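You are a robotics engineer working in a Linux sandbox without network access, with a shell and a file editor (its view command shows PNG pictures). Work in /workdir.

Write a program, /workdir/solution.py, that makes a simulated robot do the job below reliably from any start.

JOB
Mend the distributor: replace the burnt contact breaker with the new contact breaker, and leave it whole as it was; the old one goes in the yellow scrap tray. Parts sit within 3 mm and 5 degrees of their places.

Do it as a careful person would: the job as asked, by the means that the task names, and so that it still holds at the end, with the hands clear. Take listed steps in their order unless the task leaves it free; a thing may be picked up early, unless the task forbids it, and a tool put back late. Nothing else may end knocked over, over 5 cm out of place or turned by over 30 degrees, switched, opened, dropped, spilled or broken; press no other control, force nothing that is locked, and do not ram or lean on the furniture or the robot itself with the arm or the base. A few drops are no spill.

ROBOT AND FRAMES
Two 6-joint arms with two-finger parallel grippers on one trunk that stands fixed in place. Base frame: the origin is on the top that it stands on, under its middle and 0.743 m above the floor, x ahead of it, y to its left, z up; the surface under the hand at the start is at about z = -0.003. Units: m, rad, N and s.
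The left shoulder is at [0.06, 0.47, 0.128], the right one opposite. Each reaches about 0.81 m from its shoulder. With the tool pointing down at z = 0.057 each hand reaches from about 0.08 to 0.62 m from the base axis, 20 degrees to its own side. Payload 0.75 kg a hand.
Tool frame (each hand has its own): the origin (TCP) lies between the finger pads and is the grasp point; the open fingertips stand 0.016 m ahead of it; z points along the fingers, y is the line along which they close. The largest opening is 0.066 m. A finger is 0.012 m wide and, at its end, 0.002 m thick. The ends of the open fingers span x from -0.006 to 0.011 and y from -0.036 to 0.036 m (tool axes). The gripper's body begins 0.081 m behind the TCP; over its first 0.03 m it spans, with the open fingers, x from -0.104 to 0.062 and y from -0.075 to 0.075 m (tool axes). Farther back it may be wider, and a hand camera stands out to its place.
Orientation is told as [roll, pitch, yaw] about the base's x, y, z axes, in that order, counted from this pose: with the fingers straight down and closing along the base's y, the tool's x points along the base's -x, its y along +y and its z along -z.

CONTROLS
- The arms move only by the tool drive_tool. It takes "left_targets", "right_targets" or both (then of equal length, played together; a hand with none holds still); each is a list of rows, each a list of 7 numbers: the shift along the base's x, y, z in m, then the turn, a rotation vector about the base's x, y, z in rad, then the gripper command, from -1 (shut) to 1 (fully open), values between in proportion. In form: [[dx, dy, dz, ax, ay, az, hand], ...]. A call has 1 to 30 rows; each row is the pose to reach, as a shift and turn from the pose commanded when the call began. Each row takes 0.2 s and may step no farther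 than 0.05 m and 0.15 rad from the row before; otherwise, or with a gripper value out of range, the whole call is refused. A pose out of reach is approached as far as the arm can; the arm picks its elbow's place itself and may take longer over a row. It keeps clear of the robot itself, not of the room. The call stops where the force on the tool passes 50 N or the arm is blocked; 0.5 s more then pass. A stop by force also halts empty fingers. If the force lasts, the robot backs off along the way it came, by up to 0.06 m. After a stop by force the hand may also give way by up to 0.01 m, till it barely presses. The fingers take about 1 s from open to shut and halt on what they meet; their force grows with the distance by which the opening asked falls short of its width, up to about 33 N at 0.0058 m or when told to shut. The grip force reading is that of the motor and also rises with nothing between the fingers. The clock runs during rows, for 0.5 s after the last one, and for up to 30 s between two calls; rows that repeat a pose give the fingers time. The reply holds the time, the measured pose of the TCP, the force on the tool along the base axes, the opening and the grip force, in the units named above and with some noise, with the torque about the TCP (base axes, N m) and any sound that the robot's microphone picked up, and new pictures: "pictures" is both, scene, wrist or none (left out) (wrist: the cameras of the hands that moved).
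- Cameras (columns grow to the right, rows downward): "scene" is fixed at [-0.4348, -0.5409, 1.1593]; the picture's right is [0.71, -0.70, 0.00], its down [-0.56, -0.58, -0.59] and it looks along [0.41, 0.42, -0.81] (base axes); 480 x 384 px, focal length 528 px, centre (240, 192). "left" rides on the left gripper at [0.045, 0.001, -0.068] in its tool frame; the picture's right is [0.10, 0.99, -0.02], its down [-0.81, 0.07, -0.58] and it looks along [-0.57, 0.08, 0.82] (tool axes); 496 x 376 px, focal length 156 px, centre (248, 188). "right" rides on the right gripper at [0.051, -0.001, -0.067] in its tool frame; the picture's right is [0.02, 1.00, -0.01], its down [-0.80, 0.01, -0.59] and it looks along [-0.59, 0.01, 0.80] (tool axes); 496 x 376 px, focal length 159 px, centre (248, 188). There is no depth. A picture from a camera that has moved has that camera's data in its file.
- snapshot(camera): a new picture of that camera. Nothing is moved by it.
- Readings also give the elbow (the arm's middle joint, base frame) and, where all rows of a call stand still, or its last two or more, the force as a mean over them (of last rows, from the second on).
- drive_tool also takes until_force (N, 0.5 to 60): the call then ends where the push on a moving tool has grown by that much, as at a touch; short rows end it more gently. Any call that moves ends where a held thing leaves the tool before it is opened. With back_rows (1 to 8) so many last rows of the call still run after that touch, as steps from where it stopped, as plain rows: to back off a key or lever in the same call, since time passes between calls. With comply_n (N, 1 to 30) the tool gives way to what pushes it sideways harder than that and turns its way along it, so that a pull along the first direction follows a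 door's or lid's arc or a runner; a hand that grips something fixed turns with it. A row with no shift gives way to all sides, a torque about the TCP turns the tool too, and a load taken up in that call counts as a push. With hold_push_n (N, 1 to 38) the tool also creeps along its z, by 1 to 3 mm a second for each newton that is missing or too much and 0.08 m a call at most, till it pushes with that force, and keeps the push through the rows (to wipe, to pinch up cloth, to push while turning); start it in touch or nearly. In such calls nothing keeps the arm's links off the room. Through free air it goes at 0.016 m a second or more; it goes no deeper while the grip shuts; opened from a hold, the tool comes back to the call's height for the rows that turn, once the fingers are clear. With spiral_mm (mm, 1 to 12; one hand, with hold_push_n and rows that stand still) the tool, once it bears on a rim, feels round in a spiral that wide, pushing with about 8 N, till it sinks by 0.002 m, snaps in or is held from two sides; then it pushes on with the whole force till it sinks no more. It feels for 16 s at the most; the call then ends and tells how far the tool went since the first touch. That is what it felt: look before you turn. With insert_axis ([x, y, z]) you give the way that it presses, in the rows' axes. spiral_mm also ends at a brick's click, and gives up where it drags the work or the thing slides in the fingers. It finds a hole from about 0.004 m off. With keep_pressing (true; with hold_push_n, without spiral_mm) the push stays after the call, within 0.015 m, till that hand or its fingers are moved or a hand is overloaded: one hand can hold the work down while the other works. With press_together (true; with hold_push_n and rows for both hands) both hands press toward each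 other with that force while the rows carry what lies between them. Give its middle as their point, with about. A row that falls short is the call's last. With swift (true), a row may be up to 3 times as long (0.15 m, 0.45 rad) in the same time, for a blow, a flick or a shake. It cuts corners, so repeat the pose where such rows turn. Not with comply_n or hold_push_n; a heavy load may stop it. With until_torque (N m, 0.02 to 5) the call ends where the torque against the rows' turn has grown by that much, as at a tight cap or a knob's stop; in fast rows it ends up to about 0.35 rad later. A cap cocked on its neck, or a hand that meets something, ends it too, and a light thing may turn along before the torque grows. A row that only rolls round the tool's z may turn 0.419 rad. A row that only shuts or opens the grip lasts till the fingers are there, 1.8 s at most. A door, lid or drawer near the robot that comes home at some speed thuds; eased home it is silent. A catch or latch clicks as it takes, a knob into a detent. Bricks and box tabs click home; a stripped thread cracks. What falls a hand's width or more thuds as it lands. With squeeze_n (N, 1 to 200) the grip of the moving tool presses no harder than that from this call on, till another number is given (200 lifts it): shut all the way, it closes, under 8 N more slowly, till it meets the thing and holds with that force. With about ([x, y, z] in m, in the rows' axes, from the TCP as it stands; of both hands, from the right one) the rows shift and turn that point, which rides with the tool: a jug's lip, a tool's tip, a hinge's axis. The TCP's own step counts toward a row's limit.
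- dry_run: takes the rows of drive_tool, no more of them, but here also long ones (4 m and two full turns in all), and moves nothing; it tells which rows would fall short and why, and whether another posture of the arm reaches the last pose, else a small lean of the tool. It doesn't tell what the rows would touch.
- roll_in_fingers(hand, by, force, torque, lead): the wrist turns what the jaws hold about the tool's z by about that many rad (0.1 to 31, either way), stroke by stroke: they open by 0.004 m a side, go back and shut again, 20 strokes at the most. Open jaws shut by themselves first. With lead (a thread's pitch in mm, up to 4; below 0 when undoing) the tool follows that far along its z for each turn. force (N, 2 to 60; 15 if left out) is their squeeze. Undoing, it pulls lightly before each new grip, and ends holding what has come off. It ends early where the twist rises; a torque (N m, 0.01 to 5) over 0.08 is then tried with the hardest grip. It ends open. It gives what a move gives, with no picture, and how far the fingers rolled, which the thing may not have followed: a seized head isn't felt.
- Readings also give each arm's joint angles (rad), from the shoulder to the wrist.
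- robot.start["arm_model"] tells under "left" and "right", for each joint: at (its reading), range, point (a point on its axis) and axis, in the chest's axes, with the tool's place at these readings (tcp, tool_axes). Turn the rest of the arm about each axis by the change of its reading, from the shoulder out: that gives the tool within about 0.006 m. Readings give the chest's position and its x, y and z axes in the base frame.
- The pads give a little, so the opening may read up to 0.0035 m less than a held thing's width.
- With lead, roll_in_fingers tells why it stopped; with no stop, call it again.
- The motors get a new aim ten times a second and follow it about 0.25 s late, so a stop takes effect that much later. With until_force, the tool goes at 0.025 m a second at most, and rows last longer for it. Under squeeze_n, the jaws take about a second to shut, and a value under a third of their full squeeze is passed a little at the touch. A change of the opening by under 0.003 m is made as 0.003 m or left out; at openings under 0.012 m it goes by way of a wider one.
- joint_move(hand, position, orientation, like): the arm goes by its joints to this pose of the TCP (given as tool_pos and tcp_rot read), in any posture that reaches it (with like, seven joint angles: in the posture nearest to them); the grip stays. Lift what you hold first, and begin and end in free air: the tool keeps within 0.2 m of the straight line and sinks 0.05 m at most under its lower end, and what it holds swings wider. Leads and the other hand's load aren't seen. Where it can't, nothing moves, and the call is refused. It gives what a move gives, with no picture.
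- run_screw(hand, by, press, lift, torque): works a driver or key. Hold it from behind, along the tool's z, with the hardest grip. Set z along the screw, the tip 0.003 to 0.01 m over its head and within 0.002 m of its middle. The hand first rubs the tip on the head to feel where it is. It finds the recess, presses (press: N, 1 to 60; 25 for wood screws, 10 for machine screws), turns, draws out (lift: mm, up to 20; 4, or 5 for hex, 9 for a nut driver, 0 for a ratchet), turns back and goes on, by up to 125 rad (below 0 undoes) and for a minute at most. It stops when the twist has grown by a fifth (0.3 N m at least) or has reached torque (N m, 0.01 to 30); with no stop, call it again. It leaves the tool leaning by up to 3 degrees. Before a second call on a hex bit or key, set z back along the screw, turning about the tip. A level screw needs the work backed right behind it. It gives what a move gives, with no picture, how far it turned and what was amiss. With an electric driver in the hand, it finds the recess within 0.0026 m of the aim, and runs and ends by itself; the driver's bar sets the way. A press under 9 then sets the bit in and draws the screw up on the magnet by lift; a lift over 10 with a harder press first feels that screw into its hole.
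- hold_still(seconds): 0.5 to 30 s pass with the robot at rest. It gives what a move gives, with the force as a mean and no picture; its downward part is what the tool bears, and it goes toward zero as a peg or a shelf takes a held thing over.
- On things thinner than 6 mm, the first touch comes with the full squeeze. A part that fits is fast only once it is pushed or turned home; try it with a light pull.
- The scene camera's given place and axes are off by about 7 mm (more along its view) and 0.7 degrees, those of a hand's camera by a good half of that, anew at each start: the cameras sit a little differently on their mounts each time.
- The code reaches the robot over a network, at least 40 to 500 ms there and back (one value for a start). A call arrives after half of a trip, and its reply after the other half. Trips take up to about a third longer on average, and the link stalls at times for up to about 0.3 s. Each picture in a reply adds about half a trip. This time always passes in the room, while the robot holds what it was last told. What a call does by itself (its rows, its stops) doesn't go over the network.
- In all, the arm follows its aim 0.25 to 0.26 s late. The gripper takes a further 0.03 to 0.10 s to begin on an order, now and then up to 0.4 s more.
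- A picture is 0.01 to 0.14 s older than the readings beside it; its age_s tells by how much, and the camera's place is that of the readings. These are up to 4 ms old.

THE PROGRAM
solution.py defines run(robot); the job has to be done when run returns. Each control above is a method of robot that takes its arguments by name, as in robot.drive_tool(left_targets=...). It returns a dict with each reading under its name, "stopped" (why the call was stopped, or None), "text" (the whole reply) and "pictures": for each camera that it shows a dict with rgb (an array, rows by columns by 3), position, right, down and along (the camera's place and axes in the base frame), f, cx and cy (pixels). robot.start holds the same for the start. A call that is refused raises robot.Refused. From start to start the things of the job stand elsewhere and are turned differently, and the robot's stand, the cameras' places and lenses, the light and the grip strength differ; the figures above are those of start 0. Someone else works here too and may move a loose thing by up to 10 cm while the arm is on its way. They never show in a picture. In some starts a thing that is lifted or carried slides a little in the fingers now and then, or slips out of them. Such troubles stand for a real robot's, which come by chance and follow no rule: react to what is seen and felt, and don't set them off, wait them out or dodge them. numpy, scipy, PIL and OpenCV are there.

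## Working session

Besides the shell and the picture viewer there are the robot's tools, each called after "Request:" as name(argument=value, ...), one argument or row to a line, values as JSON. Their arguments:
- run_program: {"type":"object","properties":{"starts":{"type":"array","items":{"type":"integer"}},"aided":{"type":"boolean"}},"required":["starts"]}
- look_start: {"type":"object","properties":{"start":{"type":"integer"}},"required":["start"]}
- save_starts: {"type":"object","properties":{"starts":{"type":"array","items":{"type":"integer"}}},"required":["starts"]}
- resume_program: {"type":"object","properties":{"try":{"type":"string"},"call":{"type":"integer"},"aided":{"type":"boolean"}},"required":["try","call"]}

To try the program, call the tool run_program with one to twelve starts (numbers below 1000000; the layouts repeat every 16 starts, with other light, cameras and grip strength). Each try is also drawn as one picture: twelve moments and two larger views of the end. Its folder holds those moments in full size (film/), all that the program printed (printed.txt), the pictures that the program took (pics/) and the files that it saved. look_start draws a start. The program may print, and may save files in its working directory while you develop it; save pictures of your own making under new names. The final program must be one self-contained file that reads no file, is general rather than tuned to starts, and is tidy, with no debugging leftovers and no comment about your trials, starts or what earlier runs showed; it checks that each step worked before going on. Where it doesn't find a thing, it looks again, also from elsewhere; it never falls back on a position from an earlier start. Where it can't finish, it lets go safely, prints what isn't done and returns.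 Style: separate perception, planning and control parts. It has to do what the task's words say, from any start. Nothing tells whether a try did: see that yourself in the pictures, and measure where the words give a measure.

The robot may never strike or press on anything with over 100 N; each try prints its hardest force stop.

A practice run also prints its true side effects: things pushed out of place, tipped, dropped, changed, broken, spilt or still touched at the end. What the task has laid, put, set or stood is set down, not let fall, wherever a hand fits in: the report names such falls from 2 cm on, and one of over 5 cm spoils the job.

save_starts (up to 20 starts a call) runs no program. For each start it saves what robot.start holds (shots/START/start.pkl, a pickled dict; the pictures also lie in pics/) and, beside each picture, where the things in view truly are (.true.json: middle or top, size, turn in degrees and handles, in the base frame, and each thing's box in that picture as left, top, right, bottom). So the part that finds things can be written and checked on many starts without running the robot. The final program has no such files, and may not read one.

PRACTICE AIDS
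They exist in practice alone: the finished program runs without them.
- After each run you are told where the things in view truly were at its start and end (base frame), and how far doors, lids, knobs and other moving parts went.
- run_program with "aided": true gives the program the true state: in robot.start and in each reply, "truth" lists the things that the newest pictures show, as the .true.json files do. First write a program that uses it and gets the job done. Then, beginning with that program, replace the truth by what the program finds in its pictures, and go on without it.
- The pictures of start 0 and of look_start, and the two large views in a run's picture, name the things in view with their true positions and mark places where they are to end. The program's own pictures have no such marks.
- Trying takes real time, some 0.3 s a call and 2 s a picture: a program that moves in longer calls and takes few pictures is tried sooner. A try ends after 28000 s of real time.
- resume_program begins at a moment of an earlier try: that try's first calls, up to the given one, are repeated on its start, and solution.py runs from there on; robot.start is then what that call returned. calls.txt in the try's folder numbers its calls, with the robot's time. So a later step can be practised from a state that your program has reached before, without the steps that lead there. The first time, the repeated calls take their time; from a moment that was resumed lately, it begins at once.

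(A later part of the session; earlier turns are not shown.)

```bash
cd /workdir && cat src/00_head.py src/10_model.py src/45_bench.py
```

```text
"""Replace the contact breaker of an ignition distributor.

The arms first calibrate themselves from their own pictures.  Cap, rotor arm and dust
shield are then taken off and parked, the burnt breaker is laid in the scrap tray, the
new one is set on its pins, and shield, rotor and cap go back on.

Parts of this file: geometry, robot model, perception, planning, control, job.
"""
import collections
import contextlib
import dataclasses
import enum
import functools
import itertools

import cv2
import numpy as np
from scipy import ndimage
from scipy.linalg import block_diag
from scipy.spatial import ConvexHull
from scipy.spatial.transform import Rotation

MM = 0.001
DEG = np.pi / 180
UP = np.array([0.0, 0.0, 1.0])


class StepFailed(Exception):
    """A step of the job did not work out."""


class Setback(StepFailed):
    """Something went amiss that another attempt may put right."""


class CutShort(Setback):
    """A move ended before its last row was reached."""


# ======================================================================================
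# Geometry: poses are 4 x 4 matrices
# ======================================================================================

def rotation(vector):
    return Rotation.from_rotvec(vector).as_matrix()


def rotation_vector(matrix):
    return Rotation.from_matrix(matrix).as_rotvec()


def rot_y(angle):
    c, s = np.cos(angle), np.sin(angle)
    return np.array([[c, 0, s], [0, 1, 0], [-s, 0, c]])


def rot_z(angle):
    c, s = np.cos(angle), np.sin(angle)
    return np.array([[c, -s, 0], [s, c, 0], [0, 0, 1]])


def pose(position=(0, 0, 0), axes=np.eye(3)):
    frame = np.eye(4)
    frame[:3, :3], frame[:3, 3] = axes, position
    return frame


def inverse(frame):
    return pose(-frame[:3, :3].T @ frame[:3, 3], frame[:3, :3].T)


def apply(frame, points):
    return np.asarray(points, float) @ frame[:3, :3].T + frame[:3, 3]


def shifted(frame, shift):
    return pose(frame[:3, 3] + shift, frame[:3, :3])


def at_height(frame, height):
    return shifted(frame, UP * (height - frame[2, 3]))


def difference(target, frame):
    """Shift and turn, in base axes, that take `frame` to `target`."""
    return np.r_[target[:3, 3] - frame[:3, 3], rotation_vector(target[:3, :3] @ frame[:3, :3].T)]


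def distance(target, frame):
    return np.linalg.norm(target[:3, 3] - frame[:3, 3])


def direction(target, frame):
    return unit(target[:3, 3] - frame[:3, 3])


def displaced(frame, step):
    return pose(frame[:3, 3] + step[:3], rotation(step[3:6]) @ frame[:3, :3])


def wrap(angle, period=2 * np.pi):
    return (angle + period / 2) % period - period / 2


def unit(vectors):
    return vectors / np.maximum(np.linalg.norm(vectors, axis=-1, keepdims=True), 1e-12)


def heading(frame):
    """Turn of a frame about the vertical, read from its y axis."""
    return np.arctan2(-frame[0, 1], frame[1, 1])


def tilt(frame):
    return np.arccos(np.clip(frame[2, 2], -1, 1))


def slant(tool):
    """Angle by which a tool is off pointing straight down."""
    return np.pi - tilt(tool)


def resting_on(side):
    """A pose in which this direction of the frame's own points down."""
    up = -unit(np.asarray(side, float))
    across = unit(np.cross(up, [1, 0, 0] if abs(up[0]) < 0.9 else UP))
    return pose(axes=np.array([np.cross(across, up), across, up]))


def pointing_down(position, yaw, lean=(0, 0, 0)):
    """Tool pose with the fingers down, turned by `yaw` and then by the vector `lean`."""
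    return pose(position, rotation(lean) @ rot_z(yaw) @ np.diag([-1.0, 1.0, -1.0]))


def level(angle):
    """The horizontal direction at this angle from the x axis."""
    return np.array([np.cos(angle), np.sin(angle), 0])


def cross_matrices(v):
    zero = np.zeros(len(v))
    return np.stack([zero, -v[:, 2], v[:, 1], v[:, 2], zero, -v[:, 0],
                     -v[:, 1], v[:, 0], zero], 1).reshape(-1, 3, 3)


# ======================================================================================
# Robot model
# ======================================================================================

class Kinematics:
    """One arm: waist, shoulder, elbow and a spherical wrist, with its calibration."""

    def __init__(self, start, hand):
        model = start["arm_model"][hand]
        real = [i for i, axis in enumerate(model["axis"]) if np.any(axis)]
        chest = UP * start["chest position"][2]
        points = np.array(model["point"])[real] + chest
        tool = pose(np.array(model["tcp"]) + chest, np.array(model["tool_axes"]).T)
        self.shoulder = points[1]
        self.lengths = np.linalg.norm(np.diff([*points[[1, 2, 4]], tool[:3, 3]], axis=0), axis=1)
        joints = self.joints(tool)
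        sense = np.sign(np.sum(self.jacobian(joints)[3:].T * np.array(model["axis"])[real], 1))
        room = (np.array(model["range"]) - np.array(model["at"])[:, None])[real]
        self.limits = np.sort(joints[:, None] + sense[:, None] * room, axis=1)
        picture = start["pictures"][hand]
        self.nominal_mount = inverse(read_tool(start, hand)) @ read_camera(picture)
        self.lens = picture["f"], np.array([picture["cx"], picture["cy"]]) - 0.5, np.array(picture["rgb"].shape[1::-1])
        self.errors = np.zeros(12)  # six encoder offsets, then the camera's shift and turn

    def chain(self, q):
        """Elbow, wrist centre, tool pose and joint axes."""
        waist = rot_z(q[0])
        forearm = waist @ rot_y(q[1] + q[2]) @ rot_z(q[3])
        tool = forearm @ rot_y(q[4]) @ rot_z(q[5])
        elbow = self.shoulder + self.lengths[0] * (waist @ rot_y(q[1]))[:, 2]
        wrist = elbow + self.lengths[1] * forearm[:, 2]
        axes = np.array([UP, waist[:, 1], waist[:, 1], forearm[:, 2], forearm[:, 1], tool[:, 2]])
        return elbow, wrist, pose(wrist + self.lengths[2] * tool[:, 2], tool), axes

    def tool(self, q):
        return self.chain(q)[2]

    def jacobian(self, q):
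        elbow, wrist, tool, axes = self.chain(q)
        pivots = np.array([self.shoulder, self.shoulder, elbow, wrist, wrist, wrist])
        return np.vstack([np.cross(axes, tool[:3, 3] - pivots).T, axes.T])

    def joints(self, tool):
        """Joint angles for a tool pose; the elbow is straight where it is too far away."""
        upper, fore, hand = self.lengths
        reach = tool[:3, 3] - hand * tool[:3, 2] - self.shoulder
        waist = np.arctan2(reach[1], reach[0])
        elbow = np.arccos(np.clip((reach @ reach - upper ** 2 - fore ** 2) / (2 * upper * fore), -1, 1))
        shoulder = (np.arctan2(np.hypot(*reach[:2]), reach[2])
                    - np.arctan2(fore * np.sin(elbow), upper + fore * np.cos(elbow)))
        w = (rot_z(waist) @ rot_y(shoulder + elbow)).T @ tool[:3, :3]
        return np.array([waist, shoulder, elbow, np.arctan2(w[1, 2], w[0, 2]),
                         np.arccos(np.clip(w[2, 2], -1, 1)), np.arctan2(w[2, 1], -w[2, 0])])

    @property
    def offsets(self):
        return self.errors[:6]

    def camera(self, read_joints, errors=None):
        """True pose of the hand's camera at these joint readings."""
        errors = self.errors if errors is None else errors
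        return self.tool(read_joints + errors[:6]) @ displaced(self.nominal_mount, errors[6:])

    def margin(self, tool):
        """How far (rad) the arm stays from its joint stops and singular postures."""
        q = self.joints(tool)
        read = q - self.offsets
        return min(np.min(read - self.limits[:, 0]), np.min(self.limits[:, 1] - read),
                   q[2] - 0.25, q[4] - 0.2, 1.5 - abs(q[3]))


def read_tool(reply, hand):
    axes = Rotation.from_euler("xyz", reply[hand + "_tcp_rot"]).as_matrix()
    return pose(reply[hand + "_tool_pos"], axes @ np.diag([-1.0, 1.0, -1.0]))


def read_camera(picture):
    axes = np.array([picture["right"], picture["down"], picture["along"]]).T
    return pose(picture["position"], Rotation.from_matrix(axes).as_matrix())


# ======================================================================================
# Perception: what is where
# ======================================================================================

OVERVIEW_HEIGHT = 0.17  # of the tool, for pictures of the whole bench

# Where and how the pads may hold a part, and the play of each open finger; in millimetres and degrees.
Hold = collections.namedtuple("Hold", "point width yaws skew fits_seat play", defaults=[4])


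class Stage(enum.IntEnum):
    """How a part is put down.  From each but the last resort, one grip takes it on to the one before."""

    GOAL, STANDING, LYING, OVERTURNED, ANYHOW = range(5)


@dataclasses.dataclass(eq=False)
class Part:
    """A loose thing: what is known of its kind, in millimetres, and where it is."""

    name: str
    solids: list
    period: float            # turn after which it looks the same; 0 if it is round
    holds: list = ()
    flanks: list = ()        # directions of its own that may point down when it lies
    home: tuple = (0, 0, 0)  # its seat, from that of the cap
    gate: float = 0          # height over the seat at which it has to be lined up
    lift: float = 0          # height over the seat at which it is free
    depot: tuple = ()        # where it is best parked: metres ahead and to the side
    clicks: bool = False
    scrap: bool = False
    squeeze: float = 200     # newtons
    seat: np.ndarray = None
    thing: Thing = None      # where it is, or was last; None while it is held
    seated: bool = True
    lost: bool = False
    fallen: bool = False     # it may lie any way up


def wall_holds(cup):
    """Pinches all round the open rim of a cup."""
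    radius = (cup.radii[0] + cup.mouth) / 2
    return [Hold(tuple(radius * level(angle * DEG) + 6 * UP), 4, (angle - 90, angle + 90), 0, False, 5)
            for angle in range(0, 360, 15)]


def parts_list():
    all_round = range(0, 360, 15)
    cap = Part("cap", CAP, np.pi / 2, gate=10, lift=52, depot=(0.21, 0.29), clicks=True,
               holds=[Hold((0, 0, 41), 54.2, all_round, 0, True), Hold((0, 0, 54), 54.2, all_round, 0, False),
                      *wall_holds(CAP[0])],
               flanks=[level(angle * DEG) + 0.37 * UP for angle in all_round])
    rotor = Part("rotor arm", ROTOR, 2 * np.pi, home=(0, 0, 28.1), gate=15, lift=15, depot=(0.18, 0.17), clicks=True,
                 holds=[Hold((0, 0, 9), 21.6, (0, 15, 30, 150, 165, 180, 195, 210, 330, 345), 0, True),
                        Hold((5, 0, 14), 31.5, (90, 270), 20, False)],
                 flanks=[level(70 * DEG), level(-70 * DEG)])
    shield = Part("dust shield", SHIELD, 0, home=(0, 0, 3.4), gate=8, lift=41, depot=(0.06, 0.27), squeeze=15,
                  holds=[Hold((0, 0, 14), 55, all_round, 0, True), *wall_holds(SHIELD[0])],
                  flanks=[level(angle * DEG) for angle in all_round])
    new = Part("new breaker", BREAKER, 2 * np.pi, home=(0.7, -14.2, 3.4), gate=12, lift=12, depot=(0.10, 0.16),
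               holds=[Hold((-0.7, 0, 10), 25.4, (90, 270), 10, True), Hold((-8, 0, 10), 11.4, (0, 180), 10, False),
                      Hold((0, 0, 10), 11.6, (0, 180), 10, False), Hold((10.5, -0.7, 10), 10.2, (0, 180), 10, False)],
               flanks=[level(90 * DEG), level(-90 * DEG)], seated=False)
    burnt = dataclasses.replace(new, name="burnt breaker", solids=BURNT, scrap=True, seated=True)
    return [cap, rotor, shield, burnt, new, Part("scrap tray", [], np.pi, seated=False)]


class Bench:
    """What is known of the things on the bench."""

    GLIMPSED, RECOGNISED = 1.0, 1.3  # least scores of fits that are believed, from afar and from close by

    def __init__(self, views, cloud):
        self.survey, self.overview = views, [view for view in views if view.tool[2, 3] > OVERVIEW_HEIGHT]
        self.parts = self.cap, self.rotor, self.shield, self.burnt, self.breaker, self.tray = parts_list()
        self.untouched = [part for part in self.parts if part.seated]
        self.set_distributor(find_seated_cap(views))
        self.leaflet = find_leaflet(cloud, self.floor)
        self.mounts = robot_mounts(find_mast(views, [self.cap.thing, *self.stand]))
        self.spot_tray(views)
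        self.spot_breaker(views)
        self.surveyed = self.things()

    def set_distributor(self, cap):
        """Place the distributor and all that it holds under its cap."""
        self.scale = cap.scale
        self.floor = cap.position[2] - BODY_HEIGHT * cap.scale * MM
        self.body, self.stand = Thing(BODY, cap.frame, cap.scale), stand_under(cap)
        for part in self.parts:
            part.seat = pose(cap.to_world(part.home), cap.frame[:3, :3])
            if part.seated:
                part.thing = self.shape(part, part.seat)

    def shape(self, part, frame):
        return Thing(part.solids, frame, self.scale)

    def standing(self, part, spot, yaw=0.0):
        return self.shape(part, pose([*spot[:2], self.floor], rot_z(yaw)))

    def dropped(self, part, place):
        """The part as it would lie after a straight fall from a place."""
        thing = self.shape(part, place)
        ground = part.seat[2, 3] if self.is_on_top(place) else self.floor
        return thing.at(shifted(place, (ground - thing.lowest) * UP))

    def things(self, but=None, with_bowl=True):
        """All things except one part; without the bowl, also except the distributor's top and what sits there."""
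        parts = [part.thing for part in self.parts if part is not but and (with_bowl or not part.seated)]
        things = [*self.mounts, *self.stand, self.leaflet, self.body if with_bowl else None, *parts]
        return [thing for thing in things if thing]

    def is_on_top(self, place):
        """Whether a place is on or over the distributor's bowl."""
        x, y, z = self.body.to_local(place[:3, 3])
        return np.hypot(x, y) < 50 and z > -15

    def is_in_tray(self, part):
        place, (low, high) = self.tray.thing.to_local(part.thing.centre), self.tray.thing.bounds
        return bool(np.all((low + TRAY_WALL < place) & (place < high - TRAY_WALL)))

    # ---- from afar ----

    def spot_tray(self, views):
        others = [thing for thing in self.things(self.tray) if thing is not self.burnt.thing]
        self.tray.thing = find_tray(views, self.floor, others)
        self.tray.lost = self.tray.thing is None

    def spot_breaker(self, views):
        others, fits = self.things(self.breaker), [(None, self.GLIMPSED)]
        for spot in TopView(views, self.floor + 12 * MM, others).spots("red", 5.5 * MM)[:4]:
            guess = self.standing(self.breaker, spot)
            if near := clearest_views(views, guess, others, 5):
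                fits.append(settle(turns_of(guess, np.pi), near, others, 14 * MM, 2 * MM))
        self.breaker.thing, _ = max(fits, key=lambda fit: fit[1])
        self.breaker.lost = self.breaker.thing is None

    def suspects(self, part, views):
        """The part at the places where these views may show it, the likeliest first."""
        shape = self.standing(part, (0, 0))
        flat = [FOOT_PLATE] + [thing.solids for thing in self.surveyed if thing is self.tray.thing]
        now, then = (TopView(pictures, 1.3 * shape.centre[2] - 0.3 * self.floor, [t for t in things if t.solids not in flat])
                     for pictures, things in ((views, self.things(part)), (self.overview, self.surveyed)))
        spots = now.new_spots(then, shape.ball[1])[:3]
        for spot in now.spots(part.solids[0].paint, part.solids[0].radii[0] * MM)[:2]:
            spots += [spot] * all(np.linalg.norm(spot - other) > 0.03 for other in spots)
        yaw = heading(part.thing.frame) if part.thing else 0.0
        on_top = self.shape(part, pose([*self.body.position[:2], part.seat[2, 3]], rot_z(yaw)))
        return ([on_top] if part.fallen else []) + [self.standing(part, spot, yaw) for spot in spots]

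    def has_moved(self, part, view):
        """Whether this view shows that a part is not where it was."""
        thing, others, radius = part.thing, self.things(part), part.thing.ball[1]
        whole = len(thing.visible_surface(view)[0]) if view.contains(thing.centre) else np.inf
        if len(thing.visible_surface(view, [*others, *view.hand])[0]) < 0.5 * whole + 1:
            return False
        matcher, shifts = Matcher(thing, [view], others), level_lattice(max(radius / 50, 0.8 * MM), 0.7 * radius)
        scores = np.max([matcher.rate(turned, shifts) for turned in turns_of(thing, 6 * DEG, about=thing.centre)], 0)
        here = scores[np.linalg.norm(shifts, axis=1) < (10 if part is self.tray else 4.5) * MM].max()
        return here < max(self.GLIMPSED + 0.1, scores.max() - 0.3)

    def seems_gone(self, part, views):
        """Whether the best of some views, if it shows a part large enough, misses it."""
        return any(np.linalg.norm(part.thing.centre - view.eye) < 14 * part.thing.ball[1] and self.has_moved(part, view)
                   for view in clearest_views(views, part.thing, self.things(part), 1))

    # ---- from close by ----

    def measure(self, part, views):
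        """Fit a part to close views of where it is believed to be; it is lost if it is not there."""
        if part is self.cap and part in self.untouched:
            self.set_distributor(fit_edges(part.thing, views + self.survey, leeway(3, 3, 0.3, 3, 0.02))[0])
        if part.fallen:
            thing, score = self._fit_fallen(part, views)
        else:
            about, shift, rise = (self.body.position, 2 * MM, MM) if part.seated else (None, 16 * MM, 2 * MM)
            thing, score = settle(turns_of(part.thing, part.period / 2, about=about), views, self.things(part), shift, rise)
        firm = [other for other in self.things(part, with_bowl=False) if other is not self.leaflet]
        least = self.GLIMPSED if part.seated else self.RECOGNISED
        part.lost = score < least or min(other.gap(thing.outline) for other in firm) < -10 * MM
        if part.lost:
            part.fallen, part.seated = part.fallen or part.seated, False
            return False
        part.thing = thing
        if part.fallen:
            aside = np.hypot(*difference(thing.frame, part.seat)[:2])
            part.seated = self.is_on_top(thing.frame) and aside < 4 * MM and tilt(thing.frame) < 12 * DEG
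            if abs(thing.frame[2, 2]) < 0.7 and not self.is_on_top(thing.frame):
                part.flanks = [*part.flanks, -thing.frame[2, :3]]
        if part in self.untouched:
            self._note_seat(part)
        return True

    def _fit_fallen(self, part, views):
        others = self.things(part)
        ground = self.body.position[2] - 5 * MM if self.is_on_top(part.thing.frame) else self.floor
        thing, news = fit_tumbled(part.thing, part.period, views, others, ground)
        twins = [thing.at(thing.frame @ pose(axes=rot_z(turn))) for turn in np.arange(0, 2 * np.pi, part.period or DEG)]
        thing = min(twins, key=lambda twin: np.linalg.norm(difference(twin.frame, part.thing.frame)[3:]))
        if tilt(thing.frame) < 6 * DEG and not self.is_on_top(thing.frame):
            upright = thing.at(pose(thing.position, rot_z(heading(thing.frame))))
            thing, _ = fit_edges(upright, views, leeway(2, 2, 0, 4 * bool(part.period)), others)
        return thing, min(Matcher(thing, views, others).score(thing), self.RECOGNISED * news / 0.4)

    def _note_seat(self, part):
        """Remember how a part sat before it was first touched."""
        self.untouched.remove(part)
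        if part is self.burnt:  # its pins stand square to the body, which is measured better
            squares = turns_of(self.shape(part, part.seat), np.pi, np.pi / 2, self.body.position)
            square = min(squares, key=part.thing.offset_from)
            part.thing = square if square.offset_from(part.thing) < 4 * MM else part.thing
            self.breaker.seat = part.thing.frame
        part.seat, part.seated = part.thing.frame, True
```

```bash
cd /workdir && cat src/50_plan.py
```

```text
# ======================================================================================
# Planning
# ======================================================================================

TRAVEL_GAP = 12 * MM              # kept on fast moves
NEAR_GAPS = 6 * MM, 3 * MM, 1.5 * MM  # kept on slow ones; the lesser only where there is no other way
RUN_UP = 12 * MM                  # straight way that the arm needs to get on its line
MOST_SLANT = 62 * DEG             # of the hand, from pointing straight down

Grip = collections.namedtuple("Grip", "tool hold")  # `tool` is its pose in the part's axes
Way = collections.namedtuple("Way", "hover entry gate end")  # tool poses that lead into a tight place


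def straight_path(kin, start, end, pace, swing=0.10):
    """Joint angles that lead the tool along a line, rolling within the wrist's range."""
    ends = kin.tool(start), kin.tool(end)
    count = int(np.ceil(max(1, distance(*ends) / pace, abs(end[5] - start[5]) / swing)))
    while True:
        path = []
        for share in np.linspace(0, 1, count + 1):
            blend = (1 - share) * ends[0] + share * ends[1]
            along = unit(blend[:3, 2])
            across = unit(np.cross(along, [1, 0, 0]))
            q = kin.joints(pose(blend[:3, 3], np.c_[np.cross(across, along), across, along]))
            q[5] = (1 - share) * start[5] + share * end[5]
            path.append(q)
        tools = [kin.tool(q) for q in path]
        if max(np.linalg.norm(difference(a, b)[3:]) for a, b in zip(tools[1:], tools)) <= swing + 0.01 or count > 200:
            return path[1:]
        count += 1 + count // 4


class Space:
    """The room that an arm has among some things, with its load given in the tool's axes."""

    MAST = robot_mounts(pose())[:2]
    PALM, FOREARM = Thing(PALM, pose()), Thing(FOREARM, pose())

    def __init__(self, kin, floor, things, opening, load=None):
        self.kin, self.floor, self.things, self.load = kin, floor, things, load
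        self.points = np.vstack([thing.outline for thing in things])
        self.carried = [jaws(round(opening, 3)), self.PALM] + ([load] if load else [])
        self.guarded = guarded_hand(round(opening, 3)).outline

    def gap(self, tool):
        """Least distance from the things; negative where the pose cannot be taken."""
        if self.kin.margin(tool) < 0.02:
            return -1
        outlines = [apply(tool, thing.outline) for thing in self.carried]
        if outlines[0][:, 2].min() < self.floor - 2 * MM:
            return -1
        joints = self.kin.joints(tool)
        elbow, _, _, axes = self.kin.chain(joints)
        forearm = pose(elbow, np.c_[np.cross(axes[2], axes[3]), axes[2], axes[3]])
        own = np.vstack([*outlines, apply(forearm, self.FOREARM.outline)])
        in_tool = apply(inverse(tool), self.points)
        return min(outlines[1][:, 2].min() - self.floor, *(thing.gap(own) for thing in self.things),
                   *(thing.gap(in_tool) for thing in self.carried), self._guard_gap(joints))

    def _guard_gap(self, joints):
        """Room left before the robot, which goes by its bare readings, holds the hand off its mast."""
        hand = apply(self.kin.tool(joints - self.kin.offsets), self.guarded)
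        return min(thing.gap(hand) for thing in self.MAST) - MM

    def is_free(self, start, end, needed, tight_spots=()):
        """Whether a straight move keeps a gap; away from tight spots, if any are named, a wider one."""
        path = straight_path(self.kin, self.kin.joints(start), self.kin.joints(end), 12 * MM, 0.12)
        for q in path[::-3] + path[-2::-3] + path[-3::-3]:
            tool = self.kin.tool(q)
            away = min((distance(tool, spot) for spot in tight_spots), default=0)
            if self.gap(tool) < needed + min(0.2 * away, TRAVEL_GAP):
                return False
        return True

    def way_out(self, tool, needed=NEAR_GAPS[0]):
        """The nearest pose with room to travel that a slow, straight move reaches; or None."""
        here = self.gap(tool)
        if here >= TRAVEL_GAP:
            return tool
        directions = [-tool[:3, 2], UP] + [unit(UP + aside * level(angle)) for aside in (0.3, 0.8, 3)
                                           for angle in angles(45 * DEG, np.pi)]
        for length in np.arange(0.008, 0.25, 0.008):
            gaps = [self.gap(shifted(tool, length * direction)) for direction in directions]
            for direction, gap in zip(directions, gaps):
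                if gap >= TRAVEL_GAP:
                    return shifted(tool, length * direction)
            directions = [d for d, gap in zip(directions, gaps) if gap >= min(here - 0.5 * MM, needed)]
        return None

    def route(self, start, end):
        """Poses through which to travel to `end`, if need be by way of the resting pose; or None."""
        if short := self._short_route(start, end):
            return short
        rest = resting_pose(np.sign(self.kin.shoulder[1]))
        there = self._short_route(rest, end)
        back = there and self._short_route(start, rest)
        return back and back + there

    def _short_route(self, start, end):
        """The shortest way with two corners at most; or None."""
        stops = [start, *self._corners(start)], [end, *self._corners(end)]
        pairs = sorted(itertools.product(*(range(len(side)) for side in stops)), key=lambda pair: (
            distance(start, stops[0][pair[0]]) + distance(stops[0][pair[0]], stops[1][pair[1]])
            + distance(stops[1][pair[1]], end) + 0.02 * np.count_nonzero(pair)))
        for tight_spots in ((start, end), ()):
            free = functools.partial(self.is_free, needed=TRAVEL_GAP - 2 * MM, tight_spots=tight_spots)
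            reached = functools.cache(lambda side, index: index == 0 or free(stops[side][0], stops[side][index]))
            for a, b in pairs:
                if reached(0, a) and reached(1, b) and free(stops[0][a], stops[1][b]):
                    return stops[0][a:a + bool(a)] + stops[1][b:b + bool(b)] + [end]
        return None

    def _corners(self, tool):
        """Poses above and round a pose, mostly towards the shoulder; some with the hand straightened."""
        inward = unit((self.kin.shoulder - tool[:3, 3]) * [1, 1, 0])
        corners = [shifted(tool, rise * UP + pull * inward + [ahead, 0, 0]) for rise in (0, 0.025, 0.06, 0.11, 0.17, 0.23)
                   for pull, ahead in ((0, 0), (0.06, 0), (0.14, 0), (0.24, 0.02), (0.05, 0.06), (0.06, -0.02), (0.06, 0.02))]
        corners += [pointing_down(tool[:3, 3] + rise * UP + pull * inward, np.arctan2(-inward[1], -inward[0]))
                    for rise in (0.06, 0.14, 0.22) for pull in (0, 0.1, 0.2)]
        return [corner for corner in corners[1:] if corner[2, 3] < 0.34 and self.kin.margin(corner) > 0.02]

    def viewpoints(self, thing, others, count, least_rise):
        """Tool poses from which the hand's camera sees a thing well, and from different sides."""
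        top = np.r_[thing.centre[:2], thing.outline[:, 2].max()]
        tools, sights, worth = [], [], []
        for yaw, back in itertools.product(angles(30 * DEG, np.pi), (0.0, 0.04, 0.10)):
            for rise in least_rise + np.array([0, 0.023, 0.06, 0.11, 0.17]):
                tool = pointing_down(top + rise * UP - back * level(yaw), yaw)
                if self.gap(tool) >= TRAVEL_GAP:
                    joints = self.kin.joints(tool)
                    camera = Camera(self.kin, joints - self.kin.offsets, FULL_OPENING, self.load)
                    tools.append(tool)
                    sights.append(unit(thing.centre - camera.eye))
                    worth.append(clearness(camera, thing, others) / (1 + 0.15 * joints[5] ** 2))
                    break
        chosen, worth = [], np.array(worth)
        while len(chosen) < count and worth.any():
            best = worth.argmax()
            chosen.append(tools[best])
            worth = worth * np.minimum(np.sum((sights - sights[best]) ** 2, 1), 1)
        return sorted(chosen, key=lambda tool: self.kin.joints(tool)[5])


class Planner:
    """Chooses arms, grips, places and the ways to them."""

    MOST_PLACES = 60  # for putting a part down, that one search thinks through

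    def __init__(self, bench, kinematics):
        self.bench, self.kinematics = bench, kinematics
        self.bad_spots, self.bad_tools = [], []  # where putting down and taking have not worked
        self.places_tried = 0

    def choose_grip(self, part, stages):
        """Arm, grip and way for taking a part, so that it gets to the best of these stages."""
        for stage in stages:
            self.places_tried = 0
            if choice := self.pick(part, part.thing.frame, part.seated, stage):
                return choice
        raise StepFailed(f"no hand gets at the {part.name}")

    def choose_way(self, kin, part, grip, stages):
        """The best of these stages at which a held part can be put down, and the way there."""
        for stage in stages:
            self.places_tried = 0
            if way := first(self.way_down(kin, part, grip, stage, needed) for needed in (*NEAR_GAPS, MM)):
                return stage, way
        raise StepFailed(f"there is no place to put the {part.name}")

    def space(self, kin, opening, load=None, but=None, with_bowl=True):
        return Space(kin, self.bench.floor, self.bench.things(but, with_bowl), opening, load)

    def nearest_arm(self, thing):
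        return min(self.kinematics, key=lambda kin: np.linalg.norm(kin.shoulder - thing.centre))

    def opening(self, hold):
        return min((hold.width * self.bench.scale + 2 * hold.play) * MM, FULL_OPENING)

    def fingertips(self, tool, grip):
        """Height of the lowest point of the open fingers."""
        return (jaws(round(self.opening(grip.hold), 3)).outline @ tool[2, :3]).min() + tool[2, 3]

    # ---- taking ----

    @functools.cache
    def approaches(self, part, at_seat, to_seat):
        """All grips on a part, each with the pose, in the part's axes, in which the tool comes, and its awkwardness.

        A hand that comes canted tips the part square to its pads as it shuts.
        """
        leans = angles(10 * DEG, 0 if at_seat else 10 * DEG if to_seat else np.pi)
        cants = angles(15 * DEG, 0 if at_seat or to_seat else 30 * DEG)
        found = []
        for hold in (hold for hold in part.holds if hold.fits_seat or not (at_seat or to_seat)):
            skews = angles(10 * DEG, 0 if at_seat else hold.skew * DEG)
            for yaw, skew, lean, cant in itertools.product(np.multiply(hold.yaws, DEG), skews, leans, cants):
                wider = hold._replace(play=hold.play + 8 * cant ** 2)
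                pads = pointing_down(np.multiply(hold.point, self.bench.scale * MM), yaw + skew)
                hand = pose(axes=rot_y(lean)) @ pose(-PAD_POINT)
                found.append((Grip(pads @ hand, wider), pads @ pose(axes=rotation([cant, 0, 0])) @ hand,
                              2 * abs(skew) + 3 * abs(cant) + 3 * (hold.width < 6) - 0.3 * hold.fits_seat))
        return found

    def options(self, part, place, at_seat, stage):
        """Arms, grips and tool poses for taking a part from a place towards a stage, each with its cost."""
        to_seat = stage == Stage.GOAL and not part.scrap
        ground = self.bench.shape(part, place).lowest
        ground += 0.5 * MM if ground < self.bench.floor + 5 * MM else 2.2 * MM
        for grip, approach, awkward in self.approaches(part, at_seat, to_seat):
            if -place[2, :3] @ approach[:3, 2] < np.cos(MOST_SLANT):
                continue
            too_deep = max(ground - self.fingertips(place @ approach, grip), 0)
            tool, grip = shifted(place @ approach, too_deep * UP), Grip(shifted(grip.tool, too_deep * place[2, :3]), grip.hold)
            attitude = self.attitude(part, grip, stage) if too_deep < 4.5 * MM else None
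            for kin in (kin for kin in self.kinematics if attitude is not None and kin.margin(tool) > 0.05):
                rolls = 0.2 * abs(kin.joints(tool)[5]) + 0.3 * to_seat * abs(kin.joints(part.seat @ grip.tool)[5])
                slants = 1.5 * slant(tool) + 2 * abs(tool[2, 1]) + 3 * max(slant(tool), slant(attitude @ grip.tool), 40 * DEG)
                crowded = at_seat and not part.scrap and kin.shoulder[1] * self.bench.tray.thing.position[1] > 0
                behind_shaft = (at_seat or to_seat) and grip.tool[:2, 0] @ part.home[:2] < -1
                failures = sum(np.linalg.norm(difference(tool, bad) / np.repeat([0.02, 0.3], 3)) < 1 for bad in self.bad_tools)
                yield kin, grip, tool, (awkward + rolls + slants + crowded + behind_shaft + 200 * too_deep
                                        + 3 * np.linalg.norm(place[:3, 3] - kin.shoulder) + 0.5 * failures ** 2)

    def pick(self, part, place, at_seat, stage, gaps=NEAR_GAPS, tries=None):
        """Arm, grip and way for taking a part from a place so that it can be put down at a stage; or None."""
        options = sorted(self.options(part, place, at_seat, stage), key=lambda option: option[-1])[:tries]
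        outline = self.bench.shape(part, place).outline
        for needed, (kin, grip, tool, _) in sorted(itertools.product(gaps, options),
                                                   key=lambda pair: 6 * MM / pair[0] + pair[1][-1]):
            as_held = tool @ inverse(grip.tool)
            fits = jaws(round(self.opening(grip.hold), 3)).gap(apply(inverse(tool), outline)) > MM
            way = fits and self.hand_way(kin, part, grip, as_held, at_seat, needed)
            if (way and self.load_way(kin, part, grip, as_held, at_seat, needed)
                    and self.way_down(kin, part, grip, stage, needed)):
                return kin, grip, way
            if self.places_tried > self.MOST_PLACES:
                break
        return None

    # ---- ways into tight places ----

    def hand_way(self, kin, part, grip, place, at_seat, needed):
        """The way of the open hand round a part at a place; or None."""
        end, opening, thing = place @ grip.tool, self.opening(grip.hold), self.bench.shape(part, place)
        points = apply(inverse(end), thing.outline)
        gate = FINGERTIP + 3 * MM - points[np.abs(points[:, 1]) > opening / 2 - (grip.hold.play + 3) * MM, 2].min(initial=FINGERTIP)
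        wide = Space(kin, self.bench.floor, [*self.bench.things(part), thing], opening)
        near, back = self.space(kin, opening, None, part, not at_seat), -end[:3, 2]
        return self._way(near, wide, end, gate * back, (gate + RUN_UP) * back, needed)

    def load_way(self, kin, part, grip, place, at_seat, needed):
        """The way of a held part down to a place; or None."""
        opening, load = self.opening(grip.hold), self.bench.shape(part, inverse(grip.tool))
        gate = part.gate * self.bench.scale * MM if at_seat else 6 * MM
        clear_of_shaft = at_seat * 0.17 * (place[:3, 3] - self.bench.body.position) * [1, 1, 0]
        entry = max(self.lift(part, place), gate + RUN_UP) * UP + clear_of_shaft
        return self._way(self.space(kin, opening, None, part, not at_seat), self.space(kin, opening, load, part),
                         place @ grip.tool, gate * UP, entry, needed)

    def lift(self, part, place):
        """How far a part is raised straight up from a place before it goes anywhere else."""
        return max(self.bench.is_on_top(place) * part.lift * self.bench.scale * MM, 18 * MM)

    def pressing_way(self, kin, part):
        """The way of the shut fingers onto the top of a seated part; or None."""
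        top = part.thing.to_world([0, 0, part.thing.bounds[1, 2]])
        ends = [pointing_down(top, yaw) @ pose([-PAD_POINT[0], 0, -FINGERTIP]) for yaw in angles(30 * DEG, np.pi)]
        spaces = self.space(kin, 0, with_bowl=False), self.space(kin, 0)
        return first(self._way(*spaces, end, 4 * MM * UP, (4 * MM + RUN_UP) * UP, NEAR_GAPS[0])
                     for end in sorted(ends, key=lambda end: abs(kin.joints(end)[5])))

    @staticmethod
    def _way(near, wide, end, gate, entry, needed):
        """The way whose gate and entry lie by these shifts from its end; or None."""
        entry = shifted(end, entry)
        if near.gap(end) < needed or near.gap(entry) < needed or not near.is_free(entry, end, needed):
            return None
        hover = wide.way_out(entry)
        return None if hover is None else Way(hover, entry, shifted(end, gate), end)

    # ---- putting down ----

    def attitude(self, part, grip, stage):
        """How a part in this grip is turned to put it down at a stage; or None if it cannot be."""
        if stage == Stage.ANYHOW or (stage == Stage.GOAL and part.scrap):
            return resting_on(grip.tool[:3, 2])
        if stage == Stage.GOAL:
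            return pose() if grip.hold.fits_seat and slant(grip.tool) < 15 * DEG else None
        sides = unit(np.array({Stage.STANDING: [-UP], Stage.LYING: part.flanks, Stage.OVERTURNED: [UP]}[stage]))
        downs = sides @ grip.tool[:3, :3]  # in the tool's axes
        best = np.argmax(downs[:, 2] - np.abs(downs[:, 1]))
        if downs[best, 2] < np.cos(MOST_SLANT) or abs(downs[best, 1]) > 0.4:
            return None
        palm, own = (np.max(outline @ sides[best]) for outline in (apply(grip.tool, Space.PALM.outline), self.outline(part)))
        return resting_on(sides[best]) if palm < own - NEAR_GAPS[-1] else None

    @functools.cache
    def outline(self, part):
        return self.bench.shape(part, pose()).outline

    def way_down(self, kin, part, grip, stage, needed):
        """The way of a held part to its goal, or to a free spot from which it can go on; or None."""
        attitude = self.attitude(part, grip, stage)
        if attitude is None:
            return None
        if stage == Stage.GOAL and not part.scrap:
            return self.load_way(kin, part, grip, part.seat, True, needed)
        if stage == Stage.GOAL:
            spots = [self.bench.tray.thing.position + TRAY_FLOOR * MM * UP]
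        else:
            spots = itertools.islice(self._free_spots(part, np.multiply(part.depot, [1, np.sign(kin.shoulder[1])])), 12)
        for spot in spots:
            for place in self._places(kin, self.bench.shape(part, attitude), grip, spot):
                way = self.load_way(kin, part, grip, place, False, needed)
                if way and (stage in (Stage.GOAL, Stage.ANYHOW) or self._leads_on(part, place, stage)):
                    return way
                if self.places_tried > self.MOST_PLACES:
                    return None
        return None

    def _leads_on(self, part, place, stage):
        self.places_tried += 1
        return self.pick(part, place, False, Stage(stage - 1), NEAR_GAPS[-1:], 24)

    def _places(self, kin, shape, grip, spot):
        """Poses of a shape, turned about the vertical, at a spot that the arm reaches; the easiest first."""
        lowest = min(shape.lowest, self.fingertips(shape.frame @ grip.tool, grip))
        foot = shifted(shape.frame, -np.r_[shape.centre[:2], lowest])
        places = [pose(spot, rot_z(turn)) @ foot for turn in angles(30 * DEG, np.pi)]
        return sorted((place for place in places if kin.margin(place @ grip.tool) > 0.1),
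                      key=lambda place: np.abs(kin.joints(place @ grip.tool)[[3, 5]]).sum())

    def _free_spots(self, part, wish):
        """Spots with room round them, those near `wish` first."""
        radius = max(np.ptp(self.bench.shape(part, pose()).outline[:, 0]) / 2, 0.02)
        grid = np.array(list(itertools.product(np.arange(radius - 0.01, 0.22, 0.005), np.arange(-0.29, 0.295, 0.005))))
        room = np.full(len(grid), np.inf)
        for thing in self.bench.things(part):
            sides = ConvexHull(thing.outline[:, :2]).equations
            room = np.minimum(room, (grid @ sides[:, :2].T + sides[:, 2]).max(1) - radius)
        for spot in self.bad_spots:
            room[np.linalg.norm(grid - spot[:2], axis=1) < 2 * radius] = 0
        merit = 15 * np.minimum(room, 0.035) - np.linalg.norm(grid - wish, axis=1)
        while (room > 0.012).any():
            spot = grid[np.argmax(np.where(room > 0.012, merit, -np.inf))]
            yield np.r_[spot, self.bench.floor]
            room[np.linalg.norm(grid - spot, axis=1) < 0.035] = 0


def first(candidates):
    return next(filter(None, candidates), None)


def resting_pose(side):
    return pointing_down([0.2, side * 0.40, 0.31], 0)


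def survey_poses(side):
    """Poses from which an arm sees its half of the bench, with every joint taking part."""
    poses = [(.20, .30, .31, -0.6, 0, -.3), (.16, .20, .31, 0.4, -.3, 0), (.20, .10, .31, 0, -.2, .25),
             (.14, .08, .28, -0.8, -.4, -.2), (.12, .14, .26, -1.6, 0, 0), (.15, .12, .25, -2.5, -.2, .1),
             (.14, .05, .24, -1.2, -.2, 0), (.13, .04, .24, 0, -.15, -.3), (.13, .10, .24, 1.0, .1, 0),
             (.08, .20, .24, 0, 0, 0), (.06, .24, .14, -0.6, -.4, -.3), (.04, .24, .09, -1.2, 0, 0),
             (.10, .24, .08, -1.9, -.2, .1), (.10, .24, .20, -1.0, .3, -.2), (.10, .28, .30, -0.5, 0, 0)]
    return [pointing_down([x, side * y, z], side * yaw, [side * roll, pitch, 0]) for x, y, z, yaw, roll, pitch in poses]
```

```bash
cd /workdir && cat src/60_control.py
```

```text
# ======================================================================================
# Control
# ======================================================================================

class Arm:
    """Drives one arm in calibrated coordinates, and makes up for its joints' sag and friction."""

    GIVE = np.array([0, 0.0039, 0.0027, 0.0039, 0.0039, 0])               # rad for a newton metre
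    WEIGHT = 9.0                                                          # newtons by which the hand sags
    FRICTION = np.array([0.003, 0.0034, 0.0075, 0.0024, 0.0037, 0.0036])  # rad by which a joint trails
    LOAD_FRICTION = np.array([0, 0.016, 0, 0, 0, 0])                      # and more for each metre of lever

    def __init__(self, robot, hand):
        self.robot, self.hand = robot, hand
        self.side = 1 if hand == "left" else -1
        self.kin = Kinematics(robot.start, hand)
        self.aimed_opening = FULL_OPENING
        self.clicked = self.holding = False
        self._note(robot.start)
        self._start_afresh()

    def _note(self, reply):
        self.read_joints = self.kin.joints(read_tool(reply, self.hand))
        self.opening = reply[self.hand + "_gripper_width"]
        self.force = np.array(reply[self.hand + "_contact_force"])
        self.clicked |= any(sound in str(reply.get("heard")) for sound in ("snap", "click"))

    def _start_afresh(self):
        """Work out from the readings alone where the motors aim."""
        self.meant = self.read_joints.copy()  # the readings that the last move was to end at
        self.drift = np.zeros(6)              # the way that each joint last moved
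        self.command = self._aim(self.meant, self.force[2])

    @property
    def tool(self):
        return self.kin.tool(self.read_joints + self.kin.offsets)

    @property
    def goal(self):
        return self.kin.tool(self.meant + self.kin.offsets)

    def look(self, load=None):
        reply = self.robot.snapshot(camera=self.hand)
        return View(self.kin, reply["pictures"][self.hand], self.opening, load)

    def _drive(self, steps, **options):
        grip = float(np.clip(2 * self.aimed_opening / FULL_OPENING - 1, -1, 1))
        rows = [[*map(float, step), grip] for step in steps]
        reply = self.robot.drive_tool(**{self.hand + "_targets": rows}, **options)
        slipped = self.holding and (reply[self.hand + "_finger_force"] < 3 or "left the tool" in reply["text"]
                                    or reply[self.hand + "_gripper_width"] < self.opening - 5 * MM)
        self._note(reply)
        self.holding &= not slipped
        cut_short = reply["stopped"] or "now the measured one" in reply["text"] or "out of reach" in reply["text"]
        if cut_short or "hold_push_n" in options:
            self._start_afresh()
        if slipped:
            raise Setback("the grip has given way")
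        if cut_short:
            raise CutShort(f"the {self.hand} arm {reply['stopped'] or 'fell short'}")

    def _aim(self, readings, push):
        """The command under which the arm goes on to these joint readings, and pushes down with this force."""
        levers = self.kin.jacobian(readings)[2]
        friction = self.FRICTION + self.LOAD_FRICTION * np.abs(levers)
        self.drift = np.clip(self.drift + (readings - self.meant) / friction, -1, 1)
        self.meant = readings
        return self.kin.tool(readings + (self.WEIGHT - push) * self.GIVE * levers + friction * self.drift)

    def _play(self, path, push=0.0):
        """Pass through these joint angles."""
        for begin in range(0, len(path), 29):
            aims = [self._aim(q - self.kin.offsets, push) for q in path[begin:begin + 29]]
            steps = [difference(aim, self.command) for aim in aims]
            if np.linalg.norm(steps[0][:3]) > 0.045 or np.linalg.norm(steps[0][3:]) > 0.14:
                steps.insert(0, steps[0] / 2)
            self.command = aims[-1]
            self._drive(steps)

    def _path(self, target, pace):
        return straight_path(self.kin, self.meant + self.kin.offsets, self.kin.joints(target), pace)

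    def _learn(self, gain, except_along=np.zeros(3)):
        """Put a share of the present miss down to the command."""
        miss = np.clip(difference(self.tool, self.goal), -0.02, 0.02)
        miss[:3] -= except_along * (miss[:3] @ except_along)
        self.command = displaced(self.command, gain * miss)

    def grip(self, opening, **options):
        self.aimed_opening, self.holding = opening, False
        self._drive(np.zeros((3, 6)), **options)
        self.holding = opening == 0 and self.opening > MM

    def move(self, target, pace):
        """Go along a straight line, by `pace` in each row."""
        self._play(self._path(target, pace))

    def travel(self, target):
        """Go through free air and come to rest within some millimetres of `target`."""
        path = self._path(target, 0.03)
        self._play(path + 2 * path[-1:])
        self._learn(0.3)

    def creep(self, target, steer=True, resistance=5.0):
        """Feel the way to `target` in small steps; false where something is met first.

        The tool is steered along its line unless something else guides it.
        """
        line = difference(target, self.goal)
        if np.linalg.norm(line[:3]) < MM:
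            return True
        ahead = unit(line[:3])
        stuck, free_force = 0.0, max(-self.force @ ahead, 3.0)
        while (left := difference(target, self.tool)[:3] @ ahead) > 0.7 * MM:
            step, before = np.clip(0.7 * left, MM, 3 * MM if left < 0.025 else 6 * MM), self.tool
            self.move(pose(self.goal[:3, 3] + step * ahead, target[:3, :3]), 0.55 * step)
            moved, force = difference(self.tool, before)[:3] @ ahead, -self.force @ ahead
            stuck = stuck + step - moved if moved < 0.6 * step else 0.0
            rise = (force - free_force) / resistance
            if stuck > 3 * MM * resistance or (stuck > 2.5 * MM and rise > 1) or rise > 2.2:
                return False
            if not stuck:
                free_force += np.clip(force - free_force, -1, 0.4)
                self._learn(0.5 * steer, ahead)
        return True

    def line_up(self, way, point, tolerance):
        """Go from the way's entry to its gate until a point of the tool arrives there closely."""
        for attempt in range(5):
            if not self.creep(way.gate):
                raise Setback("the hand met something on its way")
            miss = apply(self.tool, point) - apply(way.gate, point)
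            off_line = np.linalg.norm(np.cross(miss, unit(difference(way.gate, way.entry)[:3])))
            turned = np.linalg.norm(difference(self.tool, way.gate)[3:])
            if max(off_line / tolerance, turned / (1.2 * DEG)) < 1 + 0.25 * attempt:
                return
            self.move(shifted(way.gate, RUN_UP * unit(difference(way.entry, way.gate)[:3])), 4 * MM)
        raise Setback("the hand did not get on its line")

    def seek(self):
        """Feel round under a light push until what is held sinks into its seat."""
        self.relax()
        with contextlib.suppress(CutShort):
            self._drive(np.zeros((3, 6)), hold_push_n=8, spiral_mm=4, insert_axis=[0, 0, -1])

    def press(self, force):
        """Press straight down, harder and harder, until it clicks or `force` is reached; then ease off."""
        for push in np.arange(3, 1.5 * force + 3, 3):
            if self.clicked or self.force[2] >= force:
                break
            self._play(2 * [self.meant + self.kin.offsets], push)
        self.relax()

    def relax(self):
        """Stay where the tool is, without pushing or pulling."""
        self.drift, self.meant = self.drift / 2, self.read_joints.copy()
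        self._play(2 * [self.meant + self.kin.offsets])
```

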